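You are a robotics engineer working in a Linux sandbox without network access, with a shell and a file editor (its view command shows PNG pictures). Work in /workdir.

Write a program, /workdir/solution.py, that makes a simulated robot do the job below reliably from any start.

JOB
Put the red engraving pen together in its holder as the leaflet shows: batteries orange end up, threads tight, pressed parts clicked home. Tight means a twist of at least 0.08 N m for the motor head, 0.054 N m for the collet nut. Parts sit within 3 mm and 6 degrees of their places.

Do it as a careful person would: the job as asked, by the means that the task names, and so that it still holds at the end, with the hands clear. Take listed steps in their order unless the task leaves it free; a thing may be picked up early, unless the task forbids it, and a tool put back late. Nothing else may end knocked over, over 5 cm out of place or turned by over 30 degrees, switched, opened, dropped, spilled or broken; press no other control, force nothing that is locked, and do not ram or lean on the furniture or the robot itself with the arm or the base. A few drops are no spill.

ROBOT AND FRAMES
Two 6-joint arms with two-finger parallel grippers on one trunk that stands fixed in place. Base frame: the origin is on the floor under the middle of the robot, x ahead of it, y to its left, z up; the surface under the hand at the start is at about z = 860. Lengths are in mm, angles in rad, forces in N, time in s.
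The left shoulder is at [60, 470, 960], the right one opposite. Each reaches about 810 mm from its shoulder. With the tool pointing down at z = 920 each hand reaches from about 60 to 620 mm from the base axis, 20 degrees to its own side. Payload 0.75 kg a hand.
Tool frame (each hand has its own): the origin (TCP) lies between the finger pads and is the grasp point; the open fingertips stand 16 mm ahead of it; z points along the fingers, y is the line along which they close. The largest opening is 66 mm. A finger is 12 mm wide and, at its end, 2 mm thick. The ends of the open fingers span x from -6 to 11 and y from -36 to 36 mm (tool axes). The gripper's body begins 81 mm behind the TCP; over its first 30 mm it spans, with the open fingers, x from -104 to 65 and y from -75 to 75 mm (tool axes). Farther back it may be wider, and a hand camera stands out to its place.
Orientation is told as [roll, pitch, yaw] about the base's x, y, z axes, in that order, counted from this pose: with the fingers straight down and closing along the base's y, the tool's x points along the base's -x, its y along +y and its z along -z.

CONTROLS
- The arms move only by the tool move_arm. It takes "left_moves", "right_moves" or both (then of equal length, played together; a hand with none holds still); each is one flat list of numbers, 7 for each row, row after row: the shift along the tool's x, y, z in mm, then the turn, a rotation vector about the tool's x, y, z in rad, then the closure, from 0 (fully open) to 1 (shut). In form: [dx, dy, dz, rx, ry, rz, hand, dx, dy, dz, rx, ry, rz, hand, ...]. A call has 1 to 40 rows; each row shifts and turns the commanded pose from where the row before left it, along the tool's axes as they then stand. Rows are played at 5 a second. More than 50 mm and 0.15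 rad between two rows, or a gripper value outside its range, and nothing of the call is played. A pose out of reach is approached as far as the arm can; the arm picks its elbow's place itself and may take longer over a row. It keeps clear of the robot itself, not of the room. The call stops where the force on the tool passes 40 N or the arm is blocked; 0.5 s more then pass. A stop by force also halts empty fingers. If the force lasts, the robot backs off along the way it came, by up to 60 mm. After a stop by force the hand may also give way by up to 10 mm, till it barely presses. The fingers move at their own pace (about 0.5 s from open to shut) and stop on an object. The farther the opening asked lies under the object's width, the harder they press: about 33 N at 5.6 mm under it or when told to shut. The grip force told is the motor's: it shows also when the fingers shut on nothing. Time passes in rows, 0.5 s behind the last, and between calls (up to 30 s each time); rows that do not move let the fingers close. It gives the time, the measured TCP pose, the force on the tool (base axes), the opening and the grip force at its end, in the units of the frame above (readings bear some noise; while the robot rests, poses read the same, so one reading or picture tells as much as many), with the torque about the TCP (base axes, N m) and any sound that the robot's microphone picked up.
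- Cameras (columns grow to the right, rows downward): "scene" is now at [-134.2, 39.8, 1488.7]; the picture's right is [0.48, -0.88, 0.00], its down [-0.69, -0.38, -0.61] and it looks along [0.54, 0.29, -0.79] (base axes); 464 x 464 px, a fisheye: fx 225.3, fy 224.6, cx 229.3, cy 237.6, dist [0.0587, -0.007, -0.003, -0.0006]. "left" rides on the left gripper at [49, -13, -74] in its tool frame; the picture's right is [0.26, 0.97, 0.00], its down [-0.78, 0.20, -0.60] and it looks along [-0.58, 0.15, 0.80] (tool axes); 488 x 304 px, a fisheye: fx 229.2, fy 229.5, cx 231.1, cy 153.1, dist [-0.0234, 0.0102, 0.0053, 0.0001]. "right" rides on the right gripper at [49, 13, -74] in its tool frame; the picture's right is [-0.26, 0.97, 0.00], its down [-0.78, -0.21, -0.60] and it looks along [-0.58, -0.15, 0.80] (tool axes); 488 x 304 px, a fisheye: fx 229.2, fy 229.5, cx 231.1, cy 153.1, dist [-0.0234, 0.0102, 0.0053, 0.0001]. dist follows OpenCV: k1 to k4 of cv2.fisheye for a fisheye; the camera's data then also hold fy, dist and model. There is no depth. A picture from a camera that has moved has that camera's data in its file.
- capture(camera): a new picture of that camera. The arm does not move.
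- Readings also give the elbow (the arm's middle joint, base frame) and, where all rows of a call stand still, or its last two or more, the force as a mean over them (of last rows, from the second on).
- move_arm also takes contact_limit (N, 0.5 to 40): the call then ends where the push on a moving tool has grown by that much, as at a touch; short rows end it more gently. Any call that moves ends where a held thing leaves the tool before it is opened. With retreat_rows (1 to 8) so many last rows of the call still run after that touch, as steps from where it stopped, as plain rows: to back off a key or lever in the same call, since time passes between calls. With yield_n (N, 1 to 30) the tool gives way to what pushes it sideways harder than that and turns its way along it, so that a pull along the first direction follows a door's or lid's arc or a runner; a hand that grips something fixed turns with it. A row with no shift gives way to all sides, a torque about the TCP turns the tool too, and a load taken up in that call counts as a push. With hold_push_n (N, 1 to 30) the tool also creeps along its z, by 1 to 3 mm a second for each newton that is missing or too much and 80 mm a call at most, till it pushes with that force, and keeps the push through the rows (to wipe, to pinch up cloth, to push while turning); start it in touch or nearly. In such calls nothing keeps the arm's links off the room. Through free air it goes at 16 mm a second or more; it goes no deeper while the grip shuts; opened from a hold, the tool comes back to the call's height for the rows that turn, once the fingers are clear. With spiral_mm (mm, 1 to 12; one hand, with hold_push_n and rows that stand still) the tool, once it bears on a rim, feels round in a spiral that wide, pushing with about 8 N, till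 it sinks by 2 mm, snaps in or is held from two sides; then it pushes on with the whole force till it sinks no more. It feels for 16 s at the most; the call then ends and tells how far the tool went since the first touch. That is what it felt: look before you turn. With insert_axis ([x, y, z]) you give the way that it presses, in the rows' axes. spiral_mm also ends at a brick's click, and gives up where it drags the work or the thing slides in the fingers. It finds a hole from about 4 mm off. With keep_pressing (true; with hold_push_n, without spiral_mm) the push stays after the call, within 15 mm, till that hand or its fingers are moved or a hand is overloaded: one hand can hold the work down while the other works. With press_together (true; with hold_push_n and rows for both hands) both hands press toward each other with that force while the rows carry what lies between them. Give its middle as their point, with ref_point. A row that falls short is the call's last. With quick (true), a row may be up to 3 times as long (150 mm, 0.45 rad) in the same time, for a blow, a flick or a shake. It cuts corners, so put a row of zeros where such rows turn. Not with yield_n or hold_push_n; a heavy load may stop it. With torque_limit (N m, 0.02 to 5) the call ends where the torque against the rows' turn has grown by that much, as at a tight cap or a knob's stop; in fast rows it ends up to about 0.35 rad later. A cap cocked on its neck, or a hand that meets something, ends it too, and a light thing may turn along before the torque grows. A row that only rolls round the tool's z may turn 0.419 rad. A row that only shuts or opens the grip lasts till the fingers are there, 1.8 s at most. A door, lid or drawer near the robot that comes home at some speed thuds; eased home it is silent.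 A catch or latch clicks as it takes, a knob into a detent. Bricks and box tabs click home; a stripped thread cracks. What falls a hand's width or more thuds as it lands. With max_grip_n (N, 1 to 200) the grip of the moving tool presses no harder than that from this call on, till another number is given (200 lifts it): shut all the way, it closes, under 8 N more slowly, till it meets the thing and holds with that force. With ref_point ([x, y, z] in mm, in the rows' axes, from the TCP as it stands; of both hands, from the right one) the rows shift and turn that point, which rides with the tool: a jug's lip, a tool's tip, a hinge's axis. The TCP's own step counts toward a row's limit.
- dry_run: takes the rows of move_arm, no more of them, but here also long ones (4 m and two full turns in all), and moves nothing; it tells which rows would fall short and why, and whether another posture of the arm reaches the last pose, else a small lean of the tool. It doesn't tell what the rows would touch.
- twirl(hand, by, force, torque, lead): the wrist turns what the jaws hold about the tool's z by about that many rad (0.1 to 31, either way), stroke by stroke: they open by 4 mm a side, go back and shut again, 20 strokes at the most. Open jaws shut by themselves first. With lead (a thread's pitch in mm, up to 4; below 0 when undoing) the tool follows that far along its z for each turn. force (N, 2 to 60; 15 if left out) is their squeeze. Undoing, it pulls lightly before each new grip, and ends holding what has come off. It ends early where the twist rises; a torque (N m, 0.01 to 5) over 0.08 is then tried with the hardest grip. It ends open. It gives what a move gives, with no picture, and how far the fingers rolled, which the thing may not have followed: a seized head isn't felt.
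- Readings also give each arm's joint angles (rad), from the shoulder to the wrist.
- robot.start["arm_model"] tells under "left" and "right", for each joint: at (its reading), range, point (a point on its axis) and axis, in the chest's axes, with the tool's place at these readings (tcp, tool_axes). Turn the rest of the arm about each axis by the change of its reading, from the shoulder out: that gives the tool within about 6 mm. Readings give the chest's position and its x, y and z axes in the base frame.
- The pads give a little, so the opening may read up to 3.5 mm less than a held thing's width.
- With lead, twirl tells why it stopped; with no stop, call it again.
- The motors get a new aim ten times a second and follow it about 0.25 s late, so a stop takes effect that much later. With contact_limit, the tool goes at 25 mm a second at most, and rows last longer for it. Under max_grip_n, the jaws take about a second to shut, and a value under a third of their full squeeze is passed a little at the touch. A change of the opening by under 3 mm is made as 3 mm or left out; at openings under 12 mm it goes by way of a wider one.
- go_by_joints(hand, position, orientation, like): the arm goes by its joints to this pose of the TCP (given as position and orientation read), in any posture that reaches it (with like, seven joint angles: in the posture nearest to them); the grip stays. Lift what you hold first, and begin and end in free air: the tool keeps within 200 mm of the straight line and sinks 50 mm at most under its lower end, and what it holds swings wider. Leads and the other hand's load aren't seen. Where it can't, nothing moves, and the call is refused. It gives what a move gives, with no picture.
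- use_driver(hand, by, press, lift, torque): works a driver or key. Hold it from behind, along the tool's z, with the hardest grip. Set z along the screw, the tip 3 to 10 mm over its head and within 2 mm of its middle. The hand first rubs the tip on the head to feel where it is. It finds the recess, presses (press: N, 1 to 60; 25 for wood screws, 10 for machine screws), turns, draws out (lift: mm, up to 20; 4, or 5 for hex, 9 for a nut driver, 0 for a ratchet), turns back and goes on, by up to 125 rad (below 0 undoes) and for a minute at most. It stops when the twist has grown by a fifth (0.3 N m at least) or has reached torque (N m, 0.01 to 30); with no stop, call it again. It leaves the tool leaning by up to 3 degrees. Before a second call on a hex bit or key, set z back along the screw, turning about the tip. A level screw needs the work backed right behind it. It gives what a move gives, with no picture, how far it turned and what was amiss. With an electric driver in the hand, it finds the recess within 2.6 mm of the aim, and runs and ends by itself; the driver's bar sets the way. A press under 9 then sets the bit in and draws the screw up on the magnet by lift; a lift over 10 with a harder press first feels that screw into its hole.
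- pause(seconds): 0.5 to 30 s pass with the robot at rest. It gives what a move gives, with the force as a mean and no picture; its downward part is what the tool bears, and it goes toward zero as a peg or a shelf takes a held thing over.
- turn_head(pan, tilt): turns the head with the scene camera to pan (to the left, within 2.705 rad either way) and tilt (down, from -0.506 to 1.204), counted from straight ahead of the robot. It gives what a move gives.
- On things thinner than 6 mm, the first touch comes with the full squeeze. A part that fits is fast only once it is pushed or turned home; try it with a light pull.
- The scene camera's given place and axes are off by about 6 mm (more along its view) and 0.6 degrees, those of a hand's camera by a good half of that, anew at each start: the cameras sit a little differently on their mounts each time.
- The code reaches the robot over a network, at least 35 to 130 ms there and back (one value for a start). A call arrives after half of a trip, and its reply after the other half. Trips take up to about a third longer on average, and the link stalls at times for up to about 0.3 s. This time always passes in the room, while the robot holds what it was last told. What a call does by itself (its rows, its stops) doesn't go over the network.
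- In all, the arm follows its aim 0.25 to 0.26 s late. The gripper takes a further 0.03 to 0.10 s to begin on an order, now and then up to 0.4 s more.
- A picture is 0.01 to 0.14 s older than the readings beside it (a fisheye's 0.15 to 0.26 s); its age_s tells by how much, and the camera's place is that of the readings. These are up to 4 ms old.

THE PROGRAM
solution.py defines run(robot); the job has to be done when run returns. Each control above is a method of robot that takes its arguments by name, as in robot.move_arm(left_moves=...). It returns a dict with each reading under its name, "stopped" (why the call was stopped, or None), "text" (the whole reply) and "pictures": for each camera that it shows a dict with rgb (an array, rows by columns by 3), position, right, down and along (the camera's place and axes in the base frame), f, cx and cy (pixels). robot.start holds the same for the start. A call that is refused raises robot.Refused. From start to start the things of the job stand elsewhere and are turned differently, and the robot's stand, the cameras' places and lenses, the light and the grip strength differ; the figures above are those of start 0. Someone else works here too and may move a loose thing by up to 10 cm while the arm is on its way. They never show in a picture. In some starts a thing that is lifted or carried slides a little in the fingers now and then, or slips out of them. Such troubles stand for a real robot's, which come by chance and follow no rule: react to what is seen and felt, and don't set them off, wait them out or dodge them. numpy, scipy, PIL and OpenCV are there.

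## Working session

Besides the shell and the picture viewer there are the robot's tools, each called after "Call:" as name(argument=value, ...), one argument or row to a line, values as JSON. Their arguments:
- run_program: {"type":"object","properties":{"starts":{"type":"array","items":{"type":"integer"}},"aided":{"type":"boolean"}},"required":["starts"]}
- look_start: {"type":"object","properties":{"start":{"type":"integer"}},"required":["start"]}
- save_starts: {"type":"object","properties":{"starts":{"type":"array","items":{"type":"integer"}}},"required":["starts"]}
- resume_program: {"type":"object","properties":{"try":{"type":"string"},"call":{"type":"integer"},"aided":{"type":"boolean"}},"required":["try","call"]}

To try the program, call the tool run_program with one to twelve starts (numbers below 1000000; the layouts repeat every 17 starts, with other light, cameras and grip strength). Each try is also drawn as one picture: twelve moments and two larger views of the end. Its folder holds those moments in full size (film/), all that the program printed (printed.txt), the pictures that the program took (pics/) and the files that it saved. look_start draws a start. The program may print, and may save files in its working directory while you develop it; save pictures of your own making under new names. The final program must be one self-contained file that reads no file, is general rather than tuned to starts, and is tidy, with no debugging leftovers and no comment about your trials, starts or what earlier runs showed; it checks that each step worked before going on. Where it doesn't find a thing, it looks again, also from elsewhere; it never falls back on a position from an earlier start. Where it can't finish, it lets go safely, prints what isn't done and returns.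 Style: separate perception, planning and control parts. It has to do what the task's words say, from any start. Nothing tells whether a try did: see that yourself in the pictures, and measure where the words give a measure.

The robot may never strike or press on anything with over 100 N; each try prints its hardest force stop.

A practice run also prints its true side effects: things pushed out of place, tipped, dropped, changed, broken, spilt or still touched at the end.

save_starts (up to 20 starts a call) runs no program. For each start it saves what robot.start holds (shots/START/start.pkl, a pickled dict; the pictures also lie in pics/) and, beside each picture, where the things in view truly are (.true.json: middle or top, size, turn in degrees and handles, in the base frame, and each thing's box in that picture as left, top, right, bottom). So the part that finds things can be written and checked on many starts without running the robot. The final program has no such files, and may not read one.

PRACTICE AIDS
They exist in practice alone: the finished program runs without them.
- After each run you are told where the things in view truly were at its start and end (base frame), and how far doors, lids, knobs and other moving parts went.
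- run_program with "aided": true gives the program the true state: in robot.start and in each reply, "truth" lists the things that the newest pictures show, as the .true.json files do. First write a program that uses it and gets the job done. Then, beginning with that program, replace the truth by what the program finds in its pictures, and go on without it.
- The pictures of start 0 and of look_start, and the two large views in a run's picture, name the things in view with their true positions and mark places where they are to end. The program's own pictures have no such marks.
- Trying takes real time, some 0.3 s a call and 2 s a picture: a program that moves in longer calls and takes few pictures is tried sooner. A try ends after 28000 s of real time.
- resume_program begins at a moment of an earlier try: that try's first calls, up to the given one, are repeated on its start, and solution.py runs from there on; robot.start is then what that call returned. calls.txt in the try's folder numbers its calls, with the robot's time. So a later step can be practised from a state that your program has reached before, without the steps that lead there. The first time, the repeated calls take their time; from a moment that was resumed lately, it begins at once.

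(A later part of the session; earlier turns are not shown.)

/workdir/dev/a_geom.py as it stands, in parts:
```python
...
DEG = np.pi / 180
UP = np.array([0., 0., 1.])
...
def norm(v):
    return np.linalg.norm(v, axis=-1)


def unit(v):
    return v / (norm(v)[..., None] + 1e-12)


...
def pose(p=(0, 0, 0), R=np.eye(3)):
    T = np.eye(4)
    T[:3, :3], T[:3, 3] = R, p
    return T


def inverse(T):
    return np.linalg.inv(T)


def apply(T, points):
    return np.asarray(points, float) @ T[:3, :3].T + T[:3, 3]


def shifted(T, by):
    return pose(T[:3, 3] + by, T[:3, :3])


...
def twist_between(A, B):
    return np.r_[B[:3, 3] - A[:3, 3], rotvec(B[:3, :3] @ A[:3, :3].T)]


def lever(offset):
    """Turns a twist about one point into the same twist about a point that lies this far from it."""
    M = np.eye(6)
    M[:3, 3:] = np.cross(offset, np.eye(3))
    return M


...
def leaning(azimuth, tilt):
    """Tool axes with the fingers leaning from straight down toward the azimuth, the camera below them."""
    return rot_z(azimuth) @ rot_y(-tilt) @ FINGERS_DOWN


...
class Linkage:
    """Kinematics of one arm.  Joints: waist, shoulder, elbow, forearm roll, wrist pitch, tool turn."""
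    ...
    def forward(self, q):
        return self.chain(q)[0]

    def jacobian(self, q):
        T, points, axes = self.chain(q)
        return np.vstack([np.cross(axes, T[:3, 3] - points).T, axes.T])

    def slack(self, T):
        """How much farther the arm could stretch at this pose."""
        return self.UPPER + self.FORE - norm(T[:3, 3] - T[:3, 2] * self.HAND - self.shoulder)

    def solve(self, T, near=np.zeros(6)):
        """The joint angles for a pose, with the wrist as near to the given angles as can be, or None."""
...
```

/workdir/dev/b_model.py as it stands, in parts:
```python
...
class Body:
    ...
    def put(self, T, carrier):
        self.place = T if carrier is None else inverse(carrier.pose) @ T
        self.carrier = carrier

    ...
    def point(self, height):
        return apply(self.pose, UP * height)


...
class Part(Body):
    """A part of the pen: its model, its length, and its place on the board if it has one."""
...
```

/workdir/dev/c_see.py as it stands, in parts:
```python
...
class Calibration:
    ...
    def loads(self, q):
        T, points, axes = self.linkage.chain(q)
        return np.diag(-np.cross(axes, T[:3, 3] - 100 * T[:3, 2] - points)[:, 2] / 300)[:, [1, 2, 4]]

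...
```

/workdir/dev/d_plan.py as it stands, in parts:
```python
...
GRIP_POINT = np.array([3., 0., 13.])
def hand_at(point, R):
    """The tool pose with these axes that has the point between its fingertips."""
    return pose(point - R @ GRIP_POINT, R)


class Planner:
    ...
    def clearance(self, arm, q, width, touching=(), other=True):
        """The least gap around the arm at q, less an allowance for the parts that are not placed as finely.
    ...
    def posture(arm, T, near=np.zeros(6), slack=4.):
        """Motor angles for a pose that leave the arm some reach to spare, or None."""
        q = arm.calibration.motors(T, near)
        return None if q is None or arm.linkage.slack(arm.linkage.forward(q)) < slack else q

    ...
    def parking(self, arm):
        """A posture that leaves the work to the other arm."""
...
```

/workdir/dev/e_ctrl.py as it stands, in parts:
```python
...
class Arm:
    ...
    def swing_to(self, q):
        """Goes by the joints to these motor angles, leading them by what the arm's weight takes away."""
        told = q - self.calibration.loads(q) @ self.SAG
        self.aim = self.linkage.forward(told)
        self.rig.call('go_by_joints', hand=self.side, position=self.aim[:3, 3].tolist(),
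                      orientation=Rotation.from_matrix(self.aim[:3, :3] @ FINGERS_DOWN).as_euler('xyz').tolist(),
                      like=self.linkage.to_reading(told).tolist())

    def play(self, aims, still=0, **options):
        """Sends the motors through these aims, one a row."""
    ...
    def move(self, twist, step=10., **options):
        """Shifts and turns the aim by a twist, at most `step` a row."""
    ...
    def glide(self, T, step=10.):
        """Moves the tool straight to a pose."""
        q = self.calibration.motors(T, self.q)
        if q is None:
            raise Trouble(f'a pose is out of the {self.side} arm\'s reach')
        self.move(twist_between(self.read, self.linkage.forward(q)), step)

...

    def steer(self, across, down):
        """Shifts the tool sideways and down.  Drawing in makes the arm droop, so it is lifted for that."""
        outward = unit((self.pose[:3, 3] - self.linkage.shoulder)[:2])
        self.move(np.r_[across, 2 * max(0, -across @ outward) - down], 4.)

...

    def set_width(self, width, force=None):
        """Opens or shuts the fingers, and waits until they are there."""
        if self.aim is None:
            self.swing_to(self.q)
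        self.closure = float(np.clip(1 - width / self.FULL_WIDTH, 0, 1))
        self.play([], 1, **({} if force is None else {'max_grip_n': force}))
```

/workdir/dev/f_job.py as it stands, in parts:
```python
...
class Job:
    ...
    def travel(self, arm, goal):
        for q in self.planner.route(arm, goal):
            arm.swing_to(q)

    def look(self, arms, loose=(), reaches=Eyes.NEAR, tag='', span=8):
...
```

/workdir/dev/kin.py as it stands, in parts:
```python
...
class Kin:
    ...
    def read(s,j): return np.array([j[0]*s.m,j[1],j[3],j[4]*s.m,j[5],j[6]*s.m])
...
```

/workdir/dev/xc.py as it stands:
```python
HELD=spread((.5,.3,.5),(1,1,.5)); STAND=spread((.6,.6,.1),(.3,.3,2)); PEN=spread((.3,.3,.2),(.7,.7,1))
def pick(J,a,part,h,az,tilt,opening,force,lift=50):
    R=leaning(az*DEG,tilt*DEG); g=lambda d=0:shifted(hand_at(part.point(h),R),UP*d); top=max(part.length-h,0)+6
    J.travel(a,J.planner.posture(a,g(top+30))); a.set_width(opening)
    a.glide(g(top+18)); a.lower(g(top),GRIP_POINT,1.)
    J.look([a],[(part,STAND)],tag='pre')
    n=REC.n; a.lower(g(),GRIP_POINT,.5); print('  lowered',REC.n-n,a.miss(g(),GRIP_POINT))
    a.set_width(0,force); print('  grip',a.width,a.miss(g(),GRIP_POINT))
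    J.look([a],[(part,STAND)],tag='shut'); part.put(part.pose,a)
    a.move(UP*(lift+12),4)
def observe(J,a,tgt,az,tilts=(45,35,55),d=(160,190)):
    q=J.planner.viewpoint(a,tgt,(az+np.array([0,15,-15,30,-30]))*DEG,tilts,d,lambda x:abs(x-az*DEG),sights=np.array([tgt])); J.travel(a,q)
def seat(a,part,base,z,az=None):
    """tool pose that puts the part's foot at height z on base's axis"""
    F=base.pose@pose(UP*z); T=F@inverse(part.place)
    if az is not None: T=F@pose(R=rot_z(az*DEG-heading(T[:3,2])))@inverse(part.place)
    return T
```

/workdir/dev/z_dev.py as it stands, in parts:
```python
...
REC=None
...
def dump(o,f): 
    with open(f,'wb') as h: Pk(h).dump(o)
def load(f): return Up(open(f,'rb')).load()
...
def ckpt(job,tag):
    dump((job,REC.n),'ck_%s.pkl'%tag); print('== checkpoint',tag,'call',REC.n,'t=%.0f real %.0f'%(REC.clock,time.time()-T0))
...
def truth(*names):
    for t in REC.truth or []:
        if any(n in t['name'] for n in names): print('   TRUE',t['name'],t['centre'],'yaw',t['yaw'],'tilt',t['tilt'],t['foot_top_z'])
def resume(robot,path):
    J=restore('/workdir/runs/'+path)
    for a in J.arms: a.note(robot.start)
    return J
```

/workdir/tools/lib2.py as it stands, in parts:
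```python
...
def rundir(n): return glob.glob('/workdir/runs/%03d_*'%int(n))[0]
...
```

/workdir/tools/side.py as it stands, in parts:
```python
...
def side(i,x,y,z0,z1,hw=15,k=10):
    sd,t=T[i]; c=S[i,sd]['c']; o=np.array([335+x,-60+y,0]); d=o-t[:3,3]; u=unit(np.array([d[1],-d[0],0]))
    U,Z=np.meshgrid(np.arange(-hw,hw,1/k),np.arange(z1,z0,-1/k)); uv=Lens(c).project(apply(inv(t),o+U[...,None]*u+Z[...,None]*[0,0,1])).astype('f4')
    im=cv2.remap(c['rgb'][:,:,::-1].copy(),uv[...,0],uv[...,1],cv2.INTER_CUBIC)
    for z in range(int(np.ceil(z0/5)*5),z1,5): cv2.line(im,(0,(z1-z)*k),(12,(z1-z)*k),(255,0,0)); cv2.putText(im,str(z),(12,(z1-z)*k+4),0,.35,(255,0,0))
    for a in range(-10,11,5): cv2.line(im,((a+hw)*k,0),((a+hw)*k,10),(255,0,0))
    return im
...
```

View /workdir/tmp/a.png

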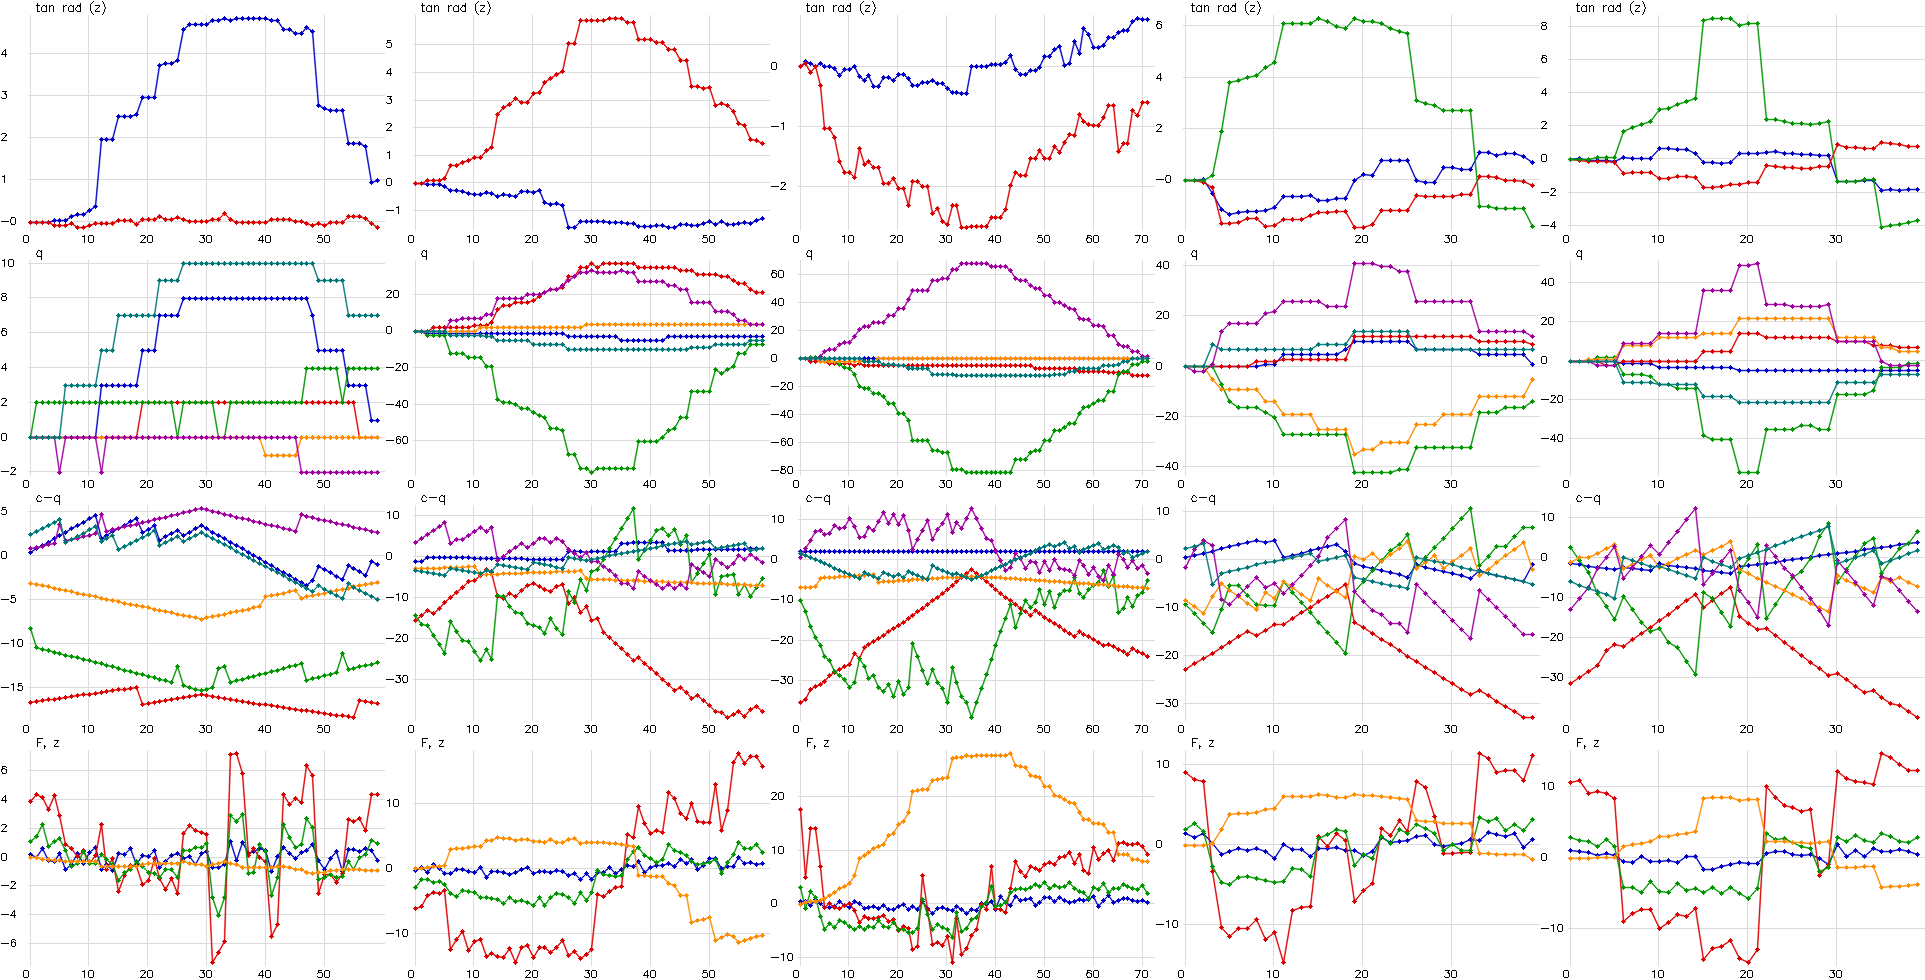

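```bash
cd /workdir && cat > dev/x6.py <<'E'
def main(robot):
    J=resume(robot,'008_start13/ck_held.pkl'); L,R=J.arms; REC.n=54; L.swing_to(L.q); out=[]; rng=np.random.default_rng(0)
    rad=unit((L.read[:3,3]-L.linkage.shoulder)*[1,1,0]); tan=np.cross(UP,rad); M=np.array([tan,rad,UP]); A=L.aim
    V=[[(7,0,10),(7,0,10),(0,0,10),(0,0,5),(0,0,0)],
       [(7,0,12),(7,0,12),(3.5,0,12),(0,0,12),(0,0,9),(0,0,6),(0,0,3),(0,0,0)],
       [(10,0,14),(10,0,14),(0,0,0)],
       [(8,-4,14),(8,-4,14),(8,-4,14),(0,0,12),(0,0,6),(0,0,0)],
       [(8,0,10),(8,0,10),(-6,0,10),(-6,0,10),(4.5,0,10),(4.5,0,10),(-3.3,0,8),(-3.3,0,6),(2,0,4),(2,0,2),(0,0,0)]]
    for j,v in enumerate(V):
        for k in range(20):
            d=rng.uniform(-1,1,3)*(k>3)
            L.play([shifted(A,(d+u)@M) for u in v],1); out.append((j,d,L.q,L.read,L.force,L.torque,REC.clock))
    pickle.dump(out,open('out.pkl','wb'))
E
./mk x6; cat > tmp/p.py <<'E'
exec(open('/workdir/tools/lib2.py').read())
out=pickle.load(open(rundir(sys.argv[1])+'/out.pkl','rb')); K=Linkage('left',np.array([60,470,960.]))
rad=unit((out[0][3][:3,3]-K.shoulder)*[1,1,0]); M=np.array([np.cross(UP,rad),rad,UP])
for j in sorted({x[0] for x in out}):
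    o=[x for x in out if x[0]==j][2:]; d=np.array([x[1] for x in o]); p=np.array([x[3][:3,3] for x in o])@M.T; X=np.c_[d,np.ones(len(d)),np.linspace(-1,1,len(d))]
    B=np.linalg.lstsq(X,p,rcond=None)[0]; r=p-X@B; print(j,'resid',r.std(0),'gain',B[:3].T.ravel(),'drift',B[4],'plain',(p-d).std(0)); print('   ',r[:,0],'\n   ',r[:,1])
E
```

```text
(no output)
```

Call:
resume_program(
  try="009_start13",
  call=54,
)

```text
start 13: the program ran to its end; ended at 266 s after 101 calls; force stops 0; side effects: ek barrel is still touched; picture: runs/013_start13/film.png
truly, at the start (base frame, mm): battery barrel middle [383.0, 34.0, 917.0], turned -90.0 degrees; battery middle [383.0, 89.0, 891.0], turned -90.0 degrees; battery middle [328.0, 89.0, 891.0], turned -90.0 degrees; rubber grip sleeve middle [456.0, -201.0, 872.0], turned 97.0 degrees; motor head middle [380.0, -152.0, 902.0], turned -90.0 degrees; nose ring middle [275.0, -5.0, 873.0], turned -90.0 degrees; yellow-banded burr middle [295.0, -152.0, 893.0], turned -90.0 degrees; collet nut middle [271.0, 52.0, 877.0], turned -90.0 degrees; clear guard cap middle [321.0, -233.0, 878.0], turned -53.0 degrees; pen parts board middle [335.0, -60.0, 872.0], turned -90.0 degrees; assembly holder middle [355.0, -60.0, 890.0], turned -90.0 degrees; engraving pen leaflet middle [322.0, -509.0, 993.0], turned -90.0 degrees; polishing cloth middle [335.0, 246.0, 861.0], its own corners [[236.0, 353.0, 861.0], [225.0, 159.0, 861.0], [422.0, 146.0, 862.0], [433.0, 340.0, 862.0]], 100% lying open; heart stencil middle [530.0, -235.0, 860.0], turned -94.0 degrees; star stencil middle [535.0, -370.0, 860.0], turned -87.0 degrees; leaf stencil middle [530.0, 35.0, 860.0], turned -92.0 degrees
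truly, at the end (base frame, mm): battery barrel middle [355.0, -55.0, 986.0], turned -91.0 degrees; battery middle [383.0, 89.0, 891.0], turned -90.0 degrees; battery middle [328.0, 89.0, 891.0], turned -90.0 degrees; rubber grip sleeve middle [456.0, -201.0, 872.0], turned 97.0 degrees; motor head middle [380.0, -152.0, 902.0], turned -90.0 degrees; nose ring middle [275.0, -5.0, 873.0], turned -90.0 degrees; yellow-banded burr middle [295.0, -152.0, 893.0], turned -90.0 degrees; collet nut middle [271.0, 52.0, 877.0], turned -90.0 degrees; clear guard cap middle [321.0, -233.0, 878.0], turned -53.0 degrees; pen parts board middle [335.0, -60.0, 872.0], turned -90.0 degrees; assembly holder middle [355.0, -60.0, 890.0], turned -90.0 degrees; diamond stencil middle [535.0, -100.0, 860.0], turned -88.0 degrees; leaf stencil middle [530.0, 35.0, 860.0], turned -92.0 degrees; top left drawer unit drawer middle [453.0, 35.0, 744.0], slid to 0.0 (shut 0.0, open 475.0); heart stencil middle [530.0, -235.0, 860.0], turned -94.0 degrees; polishing cloth middle [335.0, 246.0, 861.0], its own corners [[236.0, 353.0, 861.0], [225.0, 159.0, 861.0], [422.0, 146.0, 862.0], [433.0, 340.0, 862.0]], 100% lying open
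truly, parts that move: top left drawer unit drawer slides from 0 (shut) to 475 (open) mm: 0 at the start, 0 to 0 on the way, 0 at the end
```

```bash
cd /workdir && ./pr 13; python tmp/p.py 13
```

```text
calls 155 real 210
 
0 resid [0.24 0.2  1.49] gain [ 1.04 -0.02  0.03  0.1   0.51 -0.06 -0.23  1.51  0.8 ] drift [-0.14  0.45 -0.5 ] plain [0.25 0.46 1.73]
    [ 0.12 -0.41  0.38  0.1   0.06 -0.27  0.05 -0.29  0.22  0.03  0.16 -0.07 -0.05 -0.28  0.37 -0.07 -0.33  0.28] 
    [ 0.42 -0.29 -0.4  -0.12  0.06  0.05  0.09  0.17  0.23  0.09 -0.19 -0.04 -0.18  0.18  0.13 -0.19  0.17 -0.16]
1 resid [0.19 0.18 1.15] gain [ 0.98 -0.12 -0.13  0.13  0.98  0.06  0.25  3.66  1.34] drift [ 1.1   0.17 -2.37] plain [0.71 0.21 2.34]
    [ 0.25 -0.11  0.05 -0.2  -0.26  0.35 -0.15 -0.02 -0.27  0.24 -0.07  0.16  0.16 -0.2   0.06  0.16  0.07 -0.22] 
    [ 0.02 -0.02 -0.41 -0.07  0.22  0.08  0.07 -0.16  0.12  0.12  0.24  0.24 -0.2  -0.09  0.09  0.15 -0.2  -0.2 ]
2 resid [0.38 0.29 2.24] gain [ 1.15 -0.26 -0.52 -0.    0.75  0.25 -0.33  2.1   2.74] drift [ 0.11  0.42 -0.41] plain [0.47 0.45 2.58]
    [-0.22 -0.24  0.26 -0.41  0.46 -0.05 -0.17  0.74  0.38 -0.36 -0.59 -0.3   0.54  0.33  0.15 -0.02 -0.57  0.08] 
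    [ 0.21  0.39 -0.11  0.07  0.06 -0.48 -0.15 -0.36  0.28  0.02  0.09  0.11 -0.01 -0.49 -0.56  0.33  0.24  0.37]
3 resid [0.28 0.19 0.96] gain [ 1.15  0.06  0.24 -0.05  0.65 -0.09  0.74  2.48  0.61] drift [-0.5  -0.87  2.27] plain [0.45 0.61 2.26]
    [ 0.13 -0.48 -0.24  0.36  0.15  0.24  0.17 -0.02  0.03 -0.12 -0.4   0.22  0.28 -0.16  0.01 -0.5  -0.15  0.48] 
    [ 0.27  0.34 -0.07 -0.05 -0.23 -0.35 -0.13  0.07 -0.21  0.15  0.15 -0.04 -0.09  0.12 -0.22 -0.02  0.29  0.02]
4 resid [0.24 0.16 1.  ] gain [ 0.77 -0.27  0.29 -0.21  0.83 -0.03  0.24  2.59  1.15] drift [-0.28 -0.93 -3.19] plain [0.33 0.6  2.73]
    [ 0.19  0.08 -0.17  0.21 -0.01 -0.36  0.28 -0.03 -0.08 -0.18  0.26 -0.08 -0.4   0.13 -0.3  -0.26  0.37  0.34] 
    [-0.24  0.13  0.04 -0.05 -0.17  0.02  0.13  0.33 -0.08 -0.04  0.11 -0.07  0.32 -0.16 -0.24 -0.12 -0.02  0.1 ]
```

```bash
cd /workdir
python - <<'E'
s=open('/workdir/dev/e_ctrl.py').read()
a=s.index("    def steer(")
b=s.index("    def set_width(")
s=s[:a]+'''    def outward(self):
        return unit((self.pose[:3, 3] - self.linkage.shoulder) * [1, 1, 0])

    def align(self, T, point, within=.3, swing=7., tries=12, log=False):
        """Brings the tool's own point to the pose's, or up to 3 mm above it.  Returns the sideways miss.

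        The joints stick and jump in small moves, so each try takes a run-up, always from the same side.
        """
        for i in range(tries):
            miss, outward = self.miss(T, point), self.outward()
            if log: print('      align', REC.n, miss)
            if i and norm(miss[:2]) < within * (1 + i / tries) and -3.5 < miss[2] < 1.5:
                break
            shift = miss * [.85, .85, .7] * (i > 0) + UP * 2 * max(0, -miss @ outward) * (i > 0)
            aside = np.cross(UP, outward) * swing
            self.play([shifted(self.aim, shift + aside * a + UP * h) for a, h in
                       ((1, 12), (1, 12), (.5, 12), (0, 12), (0, 8), (0, 4), (0, 0))])
        return norm(self.miss(T, point)[:2])

    def approach(self, T, point):
        """Comes down to a pose in free air, roughly."""
        for _ in range(8):
            miss = self.miss(T, point)
            if miss[2] > -3:
                break
            self.move(np.r_[miss[:2] * .8, max(miss[2] * .6, -25)], 5.)

'''+s[b:]
open('/workdir/dev/e_ctrl.py','w').write(s)
E
cat > dev/x7.py <<'E'
def main(robot):
    J=resume(robot,'008_start13/ck_held.pkl'); L,R=J.arms; P=J.planner; REC.n=54; L.aim=R.aim=None
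    b=J.parts['barrel']; H=J.holder; foot=lambda:b.place[:3,3]
    for a in J.arms: a.swing_to(a.q)
    J.look([L,R],[(b,HELD)],tag='hover')
    L.glide(seat(L,b,H,42+20))
    for off in ((0,0),(1,0),(0,-1),(-1,1)):
        g=lambda z:shifted(seat(L,b,H,42+z),np.r_[off,0])
        L.approach(g(7),foot()); L.align(g(5),foot(),.6,log=1)
        J.look([L,R],[(b,HELD)],tag='hover'); truth('barrel')
        L.align(g(4),foot(),log=1)
        t=REC.clock; L.play([],2,hold_push_n=5,spiral_mm=2,insert_axis=(-L.pose[2,:3]).tolist()); print(off,'t',REC.clock-t,b.pose[:3,3],b.pose[:2,2]/DEG,L.force,L.width)
        J.look([L,R],[(b,HELD*4)],tag='in'); truth('barrel','holder')
        for i in range(8):
            L.move(UP*12,4); print('up',b.pose[:3,3],L.force)
            if b.pose[2,3]>925: break
        J.look([L,R],[(b,HELD*4)],tag='hover'); L.glide(g(20))
E
./mk x7
```

```text
(no output)
```

Call:
resume_program(
  try="009_start13",
  call=54,
  aided=true,
)

```text
start 13: the program ran to its end; ended at 127 s after 40 calls; force stops 0; side effects: ek barrel is still touched; picture: runs/014_start13/film.png
truly, at the start (base frame, mm): battery barrel middle [383.0, 34.0, 917.0], turned -90.0 degrees; battery middle [383.0, 89.0, 891.0], turned -90.0 degrees; battery middle [328.0, 89.0, 891.0], turned -90.0 degrees; rubber grip sleeve middle [456.0, -201.0, 872.0], turned 97.0 degrees; motor head middle [380.0, -152.0, 902.0], turned -90.0 degrees; nose ring middle [275.0, -5.0, 873.0], turned -90.0 degrees; yellow-banded burr middle [295.0, -152.0, 893.0], turned -90.0 degrees; collet nut middle [271.0, 52.0, 877.0], turned -90.0 degrees; clear guard cap middle [321.0, -233.0, 878.0], turned -53.0 degrees; pen parts board middle [335.0, -60.0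, 872.0], turned -90.0 degrees; assembly holder middle [355.0, -60.0, 890.0], turned -90.0 degrees; engraving pen leaflet middle [322.0, -509.0, 993.0], turned -90.0 degrees; polishing cloth middle [335.0, 246.0, 861.0], its own corners [[236.0, 353.0, 861.0], [225.0, 159.0, 861.0], [422.0, 146.0, 862.0], [433.0, 340.0, 862.0]], 100% lying open; heart stencil middle [530.0, -235.0, 860.0], turned -94.0 degrees; star stencil middle [535.0, -370.0, 860.0], turned -87.0 degrees; leaf stencil middle [530.0, 35.0, 860.0], turned -92.0 degrees
truly, at the end (base frame, mm): battery barrel middle [358.0, -57.0, 977.0], turned -90.0 degrees; battery middle [383.0, 89.0, 891.0], turned -90.0 degrees; battery middle [328.0, 89.0, 891.0], turned -90.0 degrees; rubber grip sleeve middle [456.0, -201.0, 872.0], turned 97.0 degrees; motor head middle [380.0, -152.0, 902.0], turned -90.0 degrees; nose ring middle [275.0, -5.0, 873.0], turned -90.0 degrees; yellow-banded burr middle [295.0, -152.0, 893.0], turned -90.0 degrees; collet nut middle [271.0, 52.0, 877.0], turned -90.0 degrees; clear guard cap middle [321.0, -233.0, 878.0], turned -53.0 degrees; pen parts board middle [335.0, -60.0, 872.0], turned -90.0 degrees; assembly holder middle [355.0, -60.0, 890.0], turned -90.0 degrees; diamond stencil middle [535.0, -100.0, 860.0], turned -88.0 degrees; leaf stencil middle [530.0, 35.0, 860.0], turned -92.0 degrees; top left drawer unit drawer middle [453.0, 35.0, 744.0], slid to 0.0 (shut 0.0, open 475.0); heart stencil middle [530.0, -235.0, 860.0], turned -94.0 degrees; polishing cloth middle [335.0, 246.0, 861.0], its own corners [[236.0, 353.0, 861.0], [225.0, 159.0, 861.0], [422.0, 146.0, 862.0], [433.0, 340.0, 862.0]], 100% lying open
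truly, parts that move: top left drawer unit drawer slides from 0 (shut) to 475 (open) mm: 0 at the start, 0 to 0 on the way, 0 at the end
```

```bash
cd /workdir && ./pr 14 330
```

```text
 look 59 hover l [-0.5 1.02 3.6 -0.46 -0.27 -0.15] 0.57 r [-0.6 1.7 1.35 0.62 -0.43 0.19] 0.55
 barrel [354.53 -59.54 942.68] axis [-0.71 0.38] yaw -0.7 moved [-0.18 0.76 3. -0.27 -0.2 -0.35] sd [0.12 0.16 0.17 0.17 0.09 0.38] 0.60/98 0.40/62
 align 62 [-0.96 -0.15 -4.01]
 align 63 [-1.46 -0.13 -3.46]
 align 64 [ 0.29 -1.42 3.11]
 align 65 [-0.49 1.25 -5.56]
 align 66 [-0.34 -0.96 0.23]
 align 67 [ 0.84 0.55 -0.2 ]
 align 68 [-0.03 -0.82 1.02]
 look 71 hover l [-0.49 0.67 -0.09 -0.35 -0.12 -0.09] 0.58 r [-0.03 -0.02 -0.01 0.01 -0. 0.01] 0.59
 barrel [354.75 -60.01 915.33] axis [-0.04 0.37] yaw -0.0 moved [-0.41 0.18 -0.01 -0.51 -0.04 -0.05] sd [0.12 0.14 0.14 0.14 0.09 0.33] 0.62/98 0.60/65
 TRUE battery barrel [354.0, -60.0, 963.0] yaw -91.0 tilt 0 [915.0, 1011.0]
 align 71 [ 0.25 0.01 -0.33]
 align 72 [-0.43 0.28 -3.22]
 align 73 [-0.28 -0.34 0.01]
 align 74 [ 0.17 -0.49 0.32]
 align 75 [-1.02 0.66 -3.6 ]
 align 76 [ 0.57 -0.4 1.53]
 align 77 [ 0.27 1.19 -3.42]
 align 78 [-0.15 -1.29 1.65]
 align 79 [-0.69 1.58 -5.23]
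 align 80 [ 0.98 -1.17 2.15]
 align 81 [-0.66 0.85 -4.09]
 align 82 [-0.42 -0.27 0.16]
 [83 move_arm] the left tool went since the first touch: [-0.1, -0.6, -1.7]
(0, 0) t 19.400000000000006 [356.23 -62.51 878.9 ] [-0.61 2.02] [-3.3 2.8 5.4] 21.0
 look 86 in l [ 0.35 -0.32 -0.22 -0.15 0.04 0.18] 0.51 r [-0.17 0.1 -0.04 -0. -0. 0.01] 0.56
 barrel [355.85 -63.69 879.59] axis [-0.17 2.2 ] yaw 0.1 moved [-0.29 -0.25 0.22 -0.16 0.49 0.35] sd [0.24 0.34 0.18 0.32 0.16 0.53] 0.43/77 0.31/39
 TRUE battery barrel [355.0, -61.0, 929.0] yaw -91.0 tilt 0 [881.0, 977.0]
 TRUE assembly holder [355.0, -60.0, 890.0] yaw -90.0 tilt 0 [869.0, 911.0]
up [354.89 -59.41 879.16] [-5.1 6.4 -3.6]
up [354.12 -59.46 889.34] [-5.6 7.3 -4.2]
up [354.23 -59.1 901.53] [-6.6 8. -3.4]
up [357.22 -57.14 914.25] [-6.7 9.7 -3.9]
up [357.9 -57.48 927.57] [-6.5 10.7 -4. ]
 look 94 hover l [-0.54 0.56 -0.68 -0.16 -0.16 -0.19] 0.56 r [ 0.02 -0.08 0.03 0.01 -0.02 -0. ] 0.57
 barrel [357.92 -58.47 927.54] axis [-0.26 1.13] yaw -0.4 moved [ 0.29 0.15 -0.45 -0.18 -0.6 -0.77] sd [0.13 0.2 0.16 0.18 0.1 0.42] 0.53/99 0.50/64
Traceback (most recent call last):
 File "solution.py", line 1119, in run
 try: main(REC)
 ~~~~^^^^^
 File "solution.py", line 1163, in main
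 J.look([L,R],[(b,HELD*4)],tag='hover'); L.glide(g(20))
 ~~~~~~~^^^^^^^
 File "solution.py", line 981, in glide
 self.move(twist_between(self.read, self.linkage.forward(q)), step)
 ~~~~~~~~~^^^^^^^^^^^^^^^^^^^^^^^^^^^^^^^^^^^^^^^^^^^^^^^^^^^^^^^^^
 File "solution.py", line 972, in move
 raise Trouble(f'a pose is out of the {self.side} arm\'s reach')
<run_path>.Trouble: a pose is out of the left arm's reach
calls 94 real 91
 
```

```bash
cd /workdir && python - <<'E'
s=open('/workdir/dev/e_ctrl.py').read()
a=s.index("    def outward(")
b=s.index("    def set_width(")
s=s[:a]+'''    def outward(self):
        return unit((self.pose[:3, 3] - self.linkage.shoulder) * [1, 1, 0])

    def steering(self, point):
        """Turns a wanted shift of the tool's own point into a shift of the aim, while the shoulder sticks."""
        J = self.linkage.jacobian(self.q)
        return inverse((lever(self.read[:3, :3] @ point) @ J * [1, 0, 1, 1, 1, 1])[:3] @ inverse(J)[:, :3])

    def ease_shoulder(self):
        """Tells the shoulder to stay where it is, so that friction holds it through the fine moves."""
        told = self.linkage.solve(self.aim, self.q)
        resting = self.q[1] - (self.calibration.loads(self.q) @ self.SAG)[1]
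        if abs(told[1] - resting) > .006:
            told[1] = resting
            self.play([self.linkage.forward(told)])

    def approach(self, T, point, log=False):
        """Comes down to a pose in free air, to within a few mm."""
        for _ in range(9):
            miss, turn = self.miss(T, point), twist_between(self.pose, T)[3:]
            if log: print('      approach', REC.n, miss, turn / DEG)
            turn = turn * (norm(turn) > .8 * DEG)
            if -4 < miss[2] < 3 and norm(miss[:2]) < 2 and not turn.any():
                break
            shift = np.r_[miss[:2], miss[2] if miss[2] > 0 else max(miss[2] * .6, -25)]
            self.move(np.r_[shift - np.cross(turn, self.pose[:3, :3] @ point), turn] * .9, 5.)

    def align(self, T, point, within=.3, swing=7., tries=12, log=False):
        """Brings the tool's own point to the pose's, or up to 3 mm above it.  Returns the sideways miss.

        The joints stick and jump in small moves, so each try takes a run-up, always from the same side.
        """
        for i in range(tries):
            self.ease_shoulder() if i % 4 == 0 else None
            miss, steering = self.miss(T, point), self.steering(point)
            if log: print('      align', REC.n, miss, (self.linkage.solve(self.aim, self.q) - self.q) * 1e3)
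            if i and norm(miss[:2]) < within * (1 + i / tries) and -3.5 < miss[2] < 1.5:
                break
            aside = np.cross(UP, self.outward()) * swing
            self.play([shifted(self.aim, steering @ (miss * .75 * (i > 0) + UP * h) + aside * a) for a, h in
                       ((1, 12), (1, 12), (.5, 12), (0, 12), (0, 8), (0, 4), (0, 0))], 1)
        return norm(self.miss(T, point)[:2])

    def sink(self, T, point, pace=2., stall=5., log=False):
        """Lowers the tool's own point to the pose's, till it is there or bears on something.  Returns the height left."""
        lowest, idle = np.inf, 0.
        while True:
            miss, outward = self.miss(T, point), self.outward()
            if log: print('      sink', REC.n, miss, self.force)
            if -miss[2] < lowest - .7:
                lowest, idle = -miss[2], 0.
            if miss[2] > -.5 or idle >= stall:
                return -miss[2]
            down = np.clip(-miss[2] * .7, 1, pace)
            self.move(self.steering(point) @ (outward * np.clip(miss @ outward * .5, -.2 * down, .2 * down) * (not idle) - UP * down), 1.5)
            idle += down

    def search_hole(self, force, spiral):
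        """Lets the robot feel for a hole under the tool and push into it."""
        lag = self.aim[:3, 3] - self.read[:3, 3]
        self.play([], 2, hold_push_n=force, spiral_mm=spiral, insert_axis=(-self.pose[2, :3]).tolist())
        self.aim[:3, 3] = self.read[:3, 3] + lag

'''+s[b:]
open('/workdir/dev/e_ctrl.py','w').write(s)
s=open('/workdir/dev/xc.py').read()
a=s.index("def pick("); b=s.index("def observe(")
s=s[:a]+'''def pick(J,a,part,h,az,tilt,opening,force,lift=50,log=0):
    R=leaning(az*DEG,tilt*DEG); g=lambda d=0:shifted(hand_at(part.point(h),R),UP*d); top=max(part.length-h,0)+8
    print('pick',part.name,'clearance',J.planner.clearance(a,J.planner.posture(a,g()),opening,[part]),'slack',a.linkage.slack(g()))
    J.travel(a,J.planner.posture(a,g(top+30))); a.set_width(opening)
    a.approach(g(top),GRIP_POINT,log)
    J.look([a],[(part,STAND)],tag='pre')
    n=REC.n; a.approach(g(7),GRIP_POINT,log); a.align(g(4),GRIP_POINT,.6,min(7,(opening-part.wide)/2-1.5),log=log); a.sink(g(),GRIP_POINT,log=log); print('  lowered',REC.n-n,a.miss(g(),GRIP_POINT))
    a.set_width(0,force); print('  grip',a.width,a.miss(g(),GRIP_POINT))
    J.look([a],[(part,STAND)],tag='shut'); part.put(part.pose,a)
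    a.move(UP*(lift+12),4)
Part.wide=property(lambda s:2*np.abs(s.skin[:,0]).max())
'''+s[b:]
open('/workdir/dev/xc.py','w').write(s)
E
cat > dev/x8.py <<'E'
def main(robot):
    J=resume(robot,'008_start13/ck_cal.pkl'); L,R=J.arms; P=J.planner
    b=J.parts['barrel']; H=J.holder; foot=lambda:b.place[:3,3]
    pick(J,L,b,70,-90,45,44,20,log=1)
    J.travel(L,P.posture(L,seat(L,b,H,42+30))); observe(J,R,H.point(50),15)
    J.look([L,R],[(b,HELD)],tag='hover'); ckpt(J,'held')
    for off in ((0,0),(1,0),(0,-1),(-1,1)):
        g=lambda z:shifted(seat(L,b,H,42+z),np.r_[off,0])
        L.approach(g(7),foot(),1)
        J.look([L,R],[(b,HELD)],tag='hover'); truth('barrel')
        L.align(g(3),foot(),log=1)
        left=L.sink(g(-6),foot(),log=1)
        if left>2:
            t=REC.clock; L.search_hole(5,2); print(off,'t',REC.clock-t,b.pose[:3,3],b.pose[:2,2]/DEG,L.force,L.width)
        J.look([L,R],[(b,HELD*4)],tag='in'); truth('barrel','holder')
        for i in range(8):
            L.move(UP*12,4); print('up',b.pose[:3,3],L.force)
            if b.pose[2,3]>922: break
        J.look([L,R],[(b,HELD*4)],tag='hover')
E
./mk x8
```

```text
(no output)
```

Call:
resume_program(
  try="008_start13",
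  call=19,
  aided=true,
)

```text
start 13: the program ran to its end; ended at 40 s after 14 calls; force stops 0; side effects: none; picture: runs/015_start13/film.png
truly, at the start (base frame, mm): battery barrel middle [383.0, 34.0, 917.0], turned -90.0 degrees; battery middle [383.0, 89.0, 891.0], turned -90.0 degrees; battery middle [328.0, 89.0, 891.0], turned -90.0 degrees; rubber grip sleeve middle [456.0, -201.0, 872.0], turned 97.0 degrees; motor head middle [380.0, -152.0, 902.0], turned -90.0 degrees; nose ring middle [275.0, -5.0, 873.0], turned -90.0 degrees; yellow-banded burr middle [295.0, -152.0, 893.0], turned -90.0 degrees; collet nut middle [271.0, 52.0, 877.0], turned -90.0 degrees; clear guard cap middle [321.0, -233.0, 878.0], turned -53.0 degrees; pen parts board middle [335.0, -60.0, 872.0], turned -90.0 degrees; assembly holder middle [355.0, -60.0, 890.0], turned -90.0 degrees; engraving pen leaflet middle [322.0, -509.0, 993.0], turned -90.0 degrees; polishing cloth middle [335.0, 246.0, 861.0], its own corners [[236.0, 353.0, 861.0], [225.0, 159.0, 861.0], [422.0, 146.0, 862.0], [433.0, 340.0, 862.0]], 100% lying open; heart stencil middle [530.0, -235.0, 860.0], turned -94.0 degrees; star stencil middle [535.0, -370.0, 860.0], turned -87.0 degrees; leaf stencil middle [530.0, 35.0, 860.0], turned -92.0 degrees
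truly, at the end (base frame, mm): battery barrel middle [383.0, 34.0, 917.0], turned -90.0 degrees; battery middle [383.0, 89.0, 891.0], turned -90.0 degrees; battery middle [328.0, 89.0, 891.0], turned -90.0 degrees; rubber grip sleeve middle [456.0, -201.0, 872.0], turned 97.0 degrees; motor head middle [380.0, -152.0, 902.0], turned -90.0 degrees; nose ring middle [275.0, -5.0, 873.0], turned -90.0 degrees; collet nut middle [271.0, 52.0, 877.0], turned -90.0 degrees; clear guard cap middle [321.0, -233.0, 878.0], turned -53.0 degrees; pen parts board middle [335.0, -60.0, 872.0], turned -90.0 degrees; assembly holder middle [355.0, -60.0, 890.0], turned -90.0 degrees; leaf stencil middle [530.0, 35.0, 860.0], turned -92.0 degrees; top left drawer unit drawer middle [453.0, 35.0, 744.0], slid to 0.0 (shut 0.0, open 475.0); polishing cloth middle [335.0, 246.0, 861.0], its own corners [[236.0, 353.0, 861.0], [225.0, 159.0, 861.0], [422.0, 146.0, 862.0], [433.0, 340.0, 862.0]], 100% lying open; diamond stencil middle [535.0, -100.0, 860.0], turned -88.0 degrees; silver polish tin lid middle [505.0, 250.0, 879.0], turned -90.0 degrees; silver polish tin middle [505.0, 250.0, 870.0], turned -90.0 degrees
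truly, parts that move: top left drawer unit drawer slides from 0 (shut) to 475 (open) mm: 0 at the start, 0 to 0 on the way, 0 at the end
```

```bash
cd /workdir && ./pr 15 190
```

```text
pick barrel clearance 46.724100460289826 slack 153.49840823449017
 approach 21 [ 2.12 -1.16 -32.4 ] [-0.1 0.37 0.32]
 approach 22 [ -1.2 1.03 -19.6 ] [0.22 0.95 0.09]
 approach 23 [-0.31 -0.2 -9.36] [-0.13 0.1 -0.12]
 approach 24 [-0.1 0.66 -3.82] [-0.12 -0.02 0.2 ]
 look 26 pre l [-0. -0.22 2.36 -0.79 0.01 0.08] 0.57
 barrel [383.22 33.78 869.02] axis [ 0.01 -0.06] yaw -0.1 moved [ 0.07 -0.02 0.02 0.06 0.01 -0.08] sd [0.32 0.45 0.1 0.25 0.2 0.77] 0.59/67
 approach 26 [ 0.08 1.81 -33.62] [ 0.68 -0.03 0.13]
 approach 27 [ -0.58 -1.56 -14.93] [0.67 0.02 0.03]
 approach 28 [-1.6 -0.89 -6.84] [ 0.62 0.02 -0.17]
 approach 29 [-0.73 -1.43 -2.94] [ 0.58 -0.05 -0.23]
 align 30 [-0.56 -1.21 -5.86] [ -3.13 -15.99 -0.13 -5.51 -6.11 -0.79]
 align 31 [ -0.43 -0.56 -11.15] [-1.13 -4.99 -0.13 -7.51 -4.11 5.21]
 align 32 [ 0.48 -1.53 14.34] [-2.35 -3.01 -1.91 -7.04 -4.34 2.44]
REFUSED 33 move_arm row 1 steps farther than a row can; nothing moved
Traceback (most recent call last):
 File "solution.py", line 1155, in run
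 try: main(REC)
 ~~~~^^^^^
 File "solution.py", line 1188, in main
 pick(J,L,b,70,-90,45,44,20,log=1)
 ~~~~^^^^^^^^^^^^^^^^^^^^^^^^^^^^^
 File "solution.py", line 1173, in pick
 n=REC.n; a.approach(g(7),GRIP_POINT,log); a.align(g(4),GRIP_POINT,.6,min(7,(opening-part.wide)/2-1.5),log=log); a.sink(g(),GRIP_POINT,log=log); print(' lowered',REC.n-n,a.miss(g(),GRIP_POIN
 ~~~~~~~^^^^^^^^^^^^^^^^^^^^^^^^^^^^^^^^^^^^^^^^^^^^^^^^^^^^^^^^^^^^^
 File "solution.py", line 1026, in align
 self.play([shifted(self.aim, steering @ (miss * .75 * (i > 0) + UP * h) + aside * a) for a, h in
 ~~~~~~~~~^^^^^^^^^^^^^^^^^^^^^^^^^^^^^^^^^^^^^^^^^^^^^^^^^^^^^^^^^^^^^^^^^^^^^^^^^^^^^^^^^^^^^^^
 File "solution.py", line 961, in play
 self.rig.call('move_arm', **{f'{self.side}_moves': [float(x) for x in rows]}, **options)
 ~~~~~~~~~~~~~^^^^^^^^^^^^^^^^^^^^^^^^^^^^^^^^^^^^^^^^^^^^^^^^^^^^^^^^^^^^^^^^^^^^^^^^^^^
 File "solution.py", line 896, in call
 raise Trouble(f'{name} was refused: {refusal}') from None
<run_path>.Trouble: move_arm was refused: row 1 steps farther than a row can; nothing moved
calls 33 real 13
 
```

```bash
cd /workdir && cat > dev/x9.py <<'E'
def main(robot):
    J=resume(robot,'008_start13/ck_cal.pkl'); L,R=J.arms; P=J.planner; out=[]; rng=np.random.default_rng(0); j=0
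    for a,pt,az,tilt in ((L,(383,34,985),-90,45),(L,(355,-60,1030),-60,45),(R,(355,-60,1000),30,35)):
        if a is R: J.travel(L,P.parking(L))
        J.travel(a,P.posture(a,hand_at(np.array(pt,float),leaning(az*DEG,tilt*DEG)))); A=a.aim; K=a.linkage; print(a.q,K.slack(a.read))
        rad=a.outward(); tan=np.cross(UP,rad); M=np.array([tan,rad,UP]); dq=inverse(K.jacobian(a.q))[:,2]*-1; print('dq per mm down',dq*1e3)
        for v in range(2):
            for k in range(14):
                d=rng.uniform(-1,1,3)*(k>1); B=shifted(A,d@M)
                if v==0: aims=[shifted(B,tan*x+UP*h) for x,h in ((7,30),(7,30),(3.5,26),(0,21),(0,16),(0,12),(0,8),(0,4),(0,0))]
                else:
                    c=K.solve(B,a.q); sg=np.where(dq>0,1,-1); sg[:2]=1; r=-sg*np.array([13,42,26,20,18,16])*1e-3
                    aims=[K.forward(c+r*f-dq*5*f) for f in (1,1,.8,.6,.45,.3,.2,.1,0)]
                a.play(aims,1); rec=[a.read]
                for i in range(2): a.move(-UP*3,1.6); rec.append(a.read)
                out.append((j,d,M,rec,a.force))
            j+=1
    pickle.dump(out,open('out.pkl','wb'))
E
./mk x9; cat > tmp/p.py <<'E'
exec(open('/workdir/tools/lib2.py').read())
out=pickle.load(open(rundir(sys.argv[1])+'/out.pkl','rb'))
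for j in sorted({x[0] for x in out}):
    o=[x for x in out if x[0]==j][1:]; M=o[0][2]; d=np.array([x[1] for x in o]); P=np.array([[apply(T,GRIP_POINT) for T in x[3]] for x in o])@M.T; p=P[:,0]; X=np.c_[d,np.ones(len(d))]
    B=np.linalg.lstsq(X,p,rcond=None)[0]; r=p-X@B; print(j,'resid',r.std(0),'gain',B[:3].T.ravel(),'plain',(p-d).std(0),'F',np.mean([x[4] for x in o],0)@M.T,np.std([x[4] for x in o],0))
    for k in (1,2): print('     step',k,(P[:,k]-p).mean(0),(P[:,k]-p).std(0))
E
```

```text
(no output)
```

Call:
resume_program(
  try="008_start13",
  call=19,
)

```text
start 13: the program ran to its end; ended at 409 s after 256 calls; force stops 0; side effects: none; picture: runs/016_start13/film.png
truly, at the start (base frame, mm): battery barrel middle [383.0, 34.0, 917.0], turned -90.0 degrees; battery middle [383.0, 89.0, 891.0], turned -90.0 degrees; battery middle [328.0, 89.0, 891.0], turned -90.0 degrees; rubber grip sleeve middle [456.0, -201.0, 872.0], turned 97.0 degrees; motor head middle [380.0, -152.0, 902.0], turned -90.0 degrees; nose ring middle [275.0, -5.0, 873.0], turned -90.0 degrees; yellow-banded burr middle [295.0, -152.0, 893.0], turned -90.0 degrees; collet nut middle [271.0, 52.0, 877.0], turned -90.0 degrees; clear guard cap middle [321.0, -233.0, 878.0], turned -53.0 degrees; pen parts board middle [335.0, -60.0, 872.0], turned -90.0 degrees; assembly holder middle [355.0, -60.0, 890.0], turned -90.0 degrees; engraving pen leaflet middle [322.0, -509.0, 993.0], turned -90.0 degrees; polishing cloth middle [335.0, 246.0, 861.0], its own corners [[236.0, 353.0, 861.0], [225.0, 159.0, 861.0], [422.0, 146.0, 862.0], [433.0, 340.0, 862.0]], 100% lying open; heart stencil middle [530.0, -235.0, 860.0], turned -94.0 degrees; star stencil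 middle [535.0, -370.0, 860.0], turned -87.0 degrees; leaf stencil middle [530.0, 35.0, 860.0], turned -92.0 degrees
truly, at the end (base frame, mm): battery barrel middle [383.0, 34.0, 917.0], turned -90.0 degrees; battery middle [383.0, 89.0, 891.0], turned -90.0 degrees; battery middle [328.0, 89.0, 891.0], turned -90.0 degrees; rubber grip sleeve middle [456.0, -201.0, 872.0], turned 97.0 degrees; motor head middle [380.0, -152.0, 902.0], turned -90.0 degrees; nose ring middle [275.0, -5.0, 873.0], turned -90.0 degrees; collet nut middle [271.0, 52.0, 877.0], turned -90.0 degrees; clear guard cap middle [321.0, -233.0, 878.0], turned -53.0 degrees; assembly holder middle [355.0, -60.0, 890.0], turned -90.0 degrees; pen parts board middle [335.0, -60.0, 872.0], turned -90.0 degrees; diamond stencil middle [535.0, -100.0, 860.0], turned -88.0 degrees; polishing cloth middle [335.0, 246.0, 861.0], its own corners [[236.0, 353.0, 861.0], [225.0, 159.0, 861.0], [422.0, 146.0, 862.0], [433.0, 340.0, 862.0]], 100% lying open; leaf stencil middle [530.0, 35.0, 860.0], turned -92.0 degrees; heart stencil middle [530.0, -235.0, 860.0], turned -94.0 degrees; top left drawer unit drawer middle [453.0, 35.0, 744.0], slid to 0.0 (shut 0.0, open 475.0); air plant middle [691.0, -101.0, 1011.0], turned -90.0 degrees
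truly, parts that move: top left drawer unit drawer slides from 0 (shut) to 475 (open) mm: 0 at the start, 0 to 0 on the way, 0 at the end
```

```bash
cd /workdir && ./pr 16 190; python tmp/p.py 16
```

```text
[-0.73 0.3 1.57 -0.75 0.89 1.26] 136.42724996034326
dq per mm down [ 0. 0.98 2.01 -1.66 -2.19 2.63]
[-1.07 0.35 1.33 0.04 0.7 -0.02] 94.83732765622733
dq per mm down [ 0. 0.41 2.73 0.17 -3.13 -0.22]
[ 1.07 0.14 1.67 -0.4 0.83 0.79] 156.53374158792644
dq per mm down [ 0. 0.77 2.39 -1.14 -2.91 1.68]
calls 275 real 295
 
0 resid [0.3  0.37 0.73] gain [ 1.27  0.   -0.14 -0.11  0.99  0.16  0.05  1.22  0.77] plain [0.35 0.39 0.92] F [0.37 0.88 2.93] [0.76 0.36 0.42]
     step 1 [-0.28 -0.11 -1.58] [0.21 0.38 0.62]
     step 2 [-0.46 -0.24 -3.52] [0.24 0.49 0.88]
1 resid [0.53 0.31 1.07] gain [ 0.91 -0.4   0.33  0.01  1.1   0.08 -0.8  -0.34 -0.25] plain [0.59 0.32 1.36] F [0.28 0.64 2.83] [0.52 0.61 0.61]
     step 1 [ 0.33 -0.05 -2.86] [0.36 0.37 0.61]
     step 2 [ 0.46  0.03 -5.69] [0.35 0.47 0.63]
2 resid [0.81 0.29 1.79] gain [ 0.43 -0.85 -0.03 -0.22  0.96  0.05  0.44  3.32  0.38] plain [0.97 0.32 2.49] F [0.32 2.4  2.71] [0.45 0.61 0.61]
     step 1 [-0.09 -0.42 -3.01] [0.13 0.35 0.77]
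     step 2 [-0.02 -0.42 -5.4 ] [0.22 0.45 1.27]
3 resid [0.84 0.39 0.45] gain [ 0.11 -0.66  1.27 -0.55  1.38  0.43  0.15  0.39  1.31] plain [1.22 0.53 0.51] F [0.13 0.69 2.95] [0.43 0.61 0.35]
     step 1 [ 0.24 -0.18 -3.38] [0.44 0.45 0.81]
     step 2 [ 0.48 -0.08 -6.26] [0.49 0.52 0.69]
4 resid [0.35 0.75 0.57] gain [1.5  0.26 0.12 0.45 1.21 0.01 0.12 1.61 1.1 ] plain [0.47 0.8  1.1 ] F [0.56 1.33 2.82] [0.47 0.45 0.47]
     step 1 [-0.14 -0.23 -2.07] [0.14 0.39 0.69]
     step 2 [-0.06 -0.42 -4.14] [0.09 0.43 0.86]
5 resid [0.42 0.36 0.44] gain [ 1.22 -0.55 -0.29 -0.01  1.25  0.35 -0.26  0.53  0.84] plain [0.51 0.41 0.56] F [-0.12  0.49  2.89] [0.5  0.72 0.36]
     step 1 [ 0.39  0.08 -2.58] [0.16 0.48 0.6 ]
     step 2 [ 0.48  0.14 -5.87] [0.15 0.46 0.65]
```

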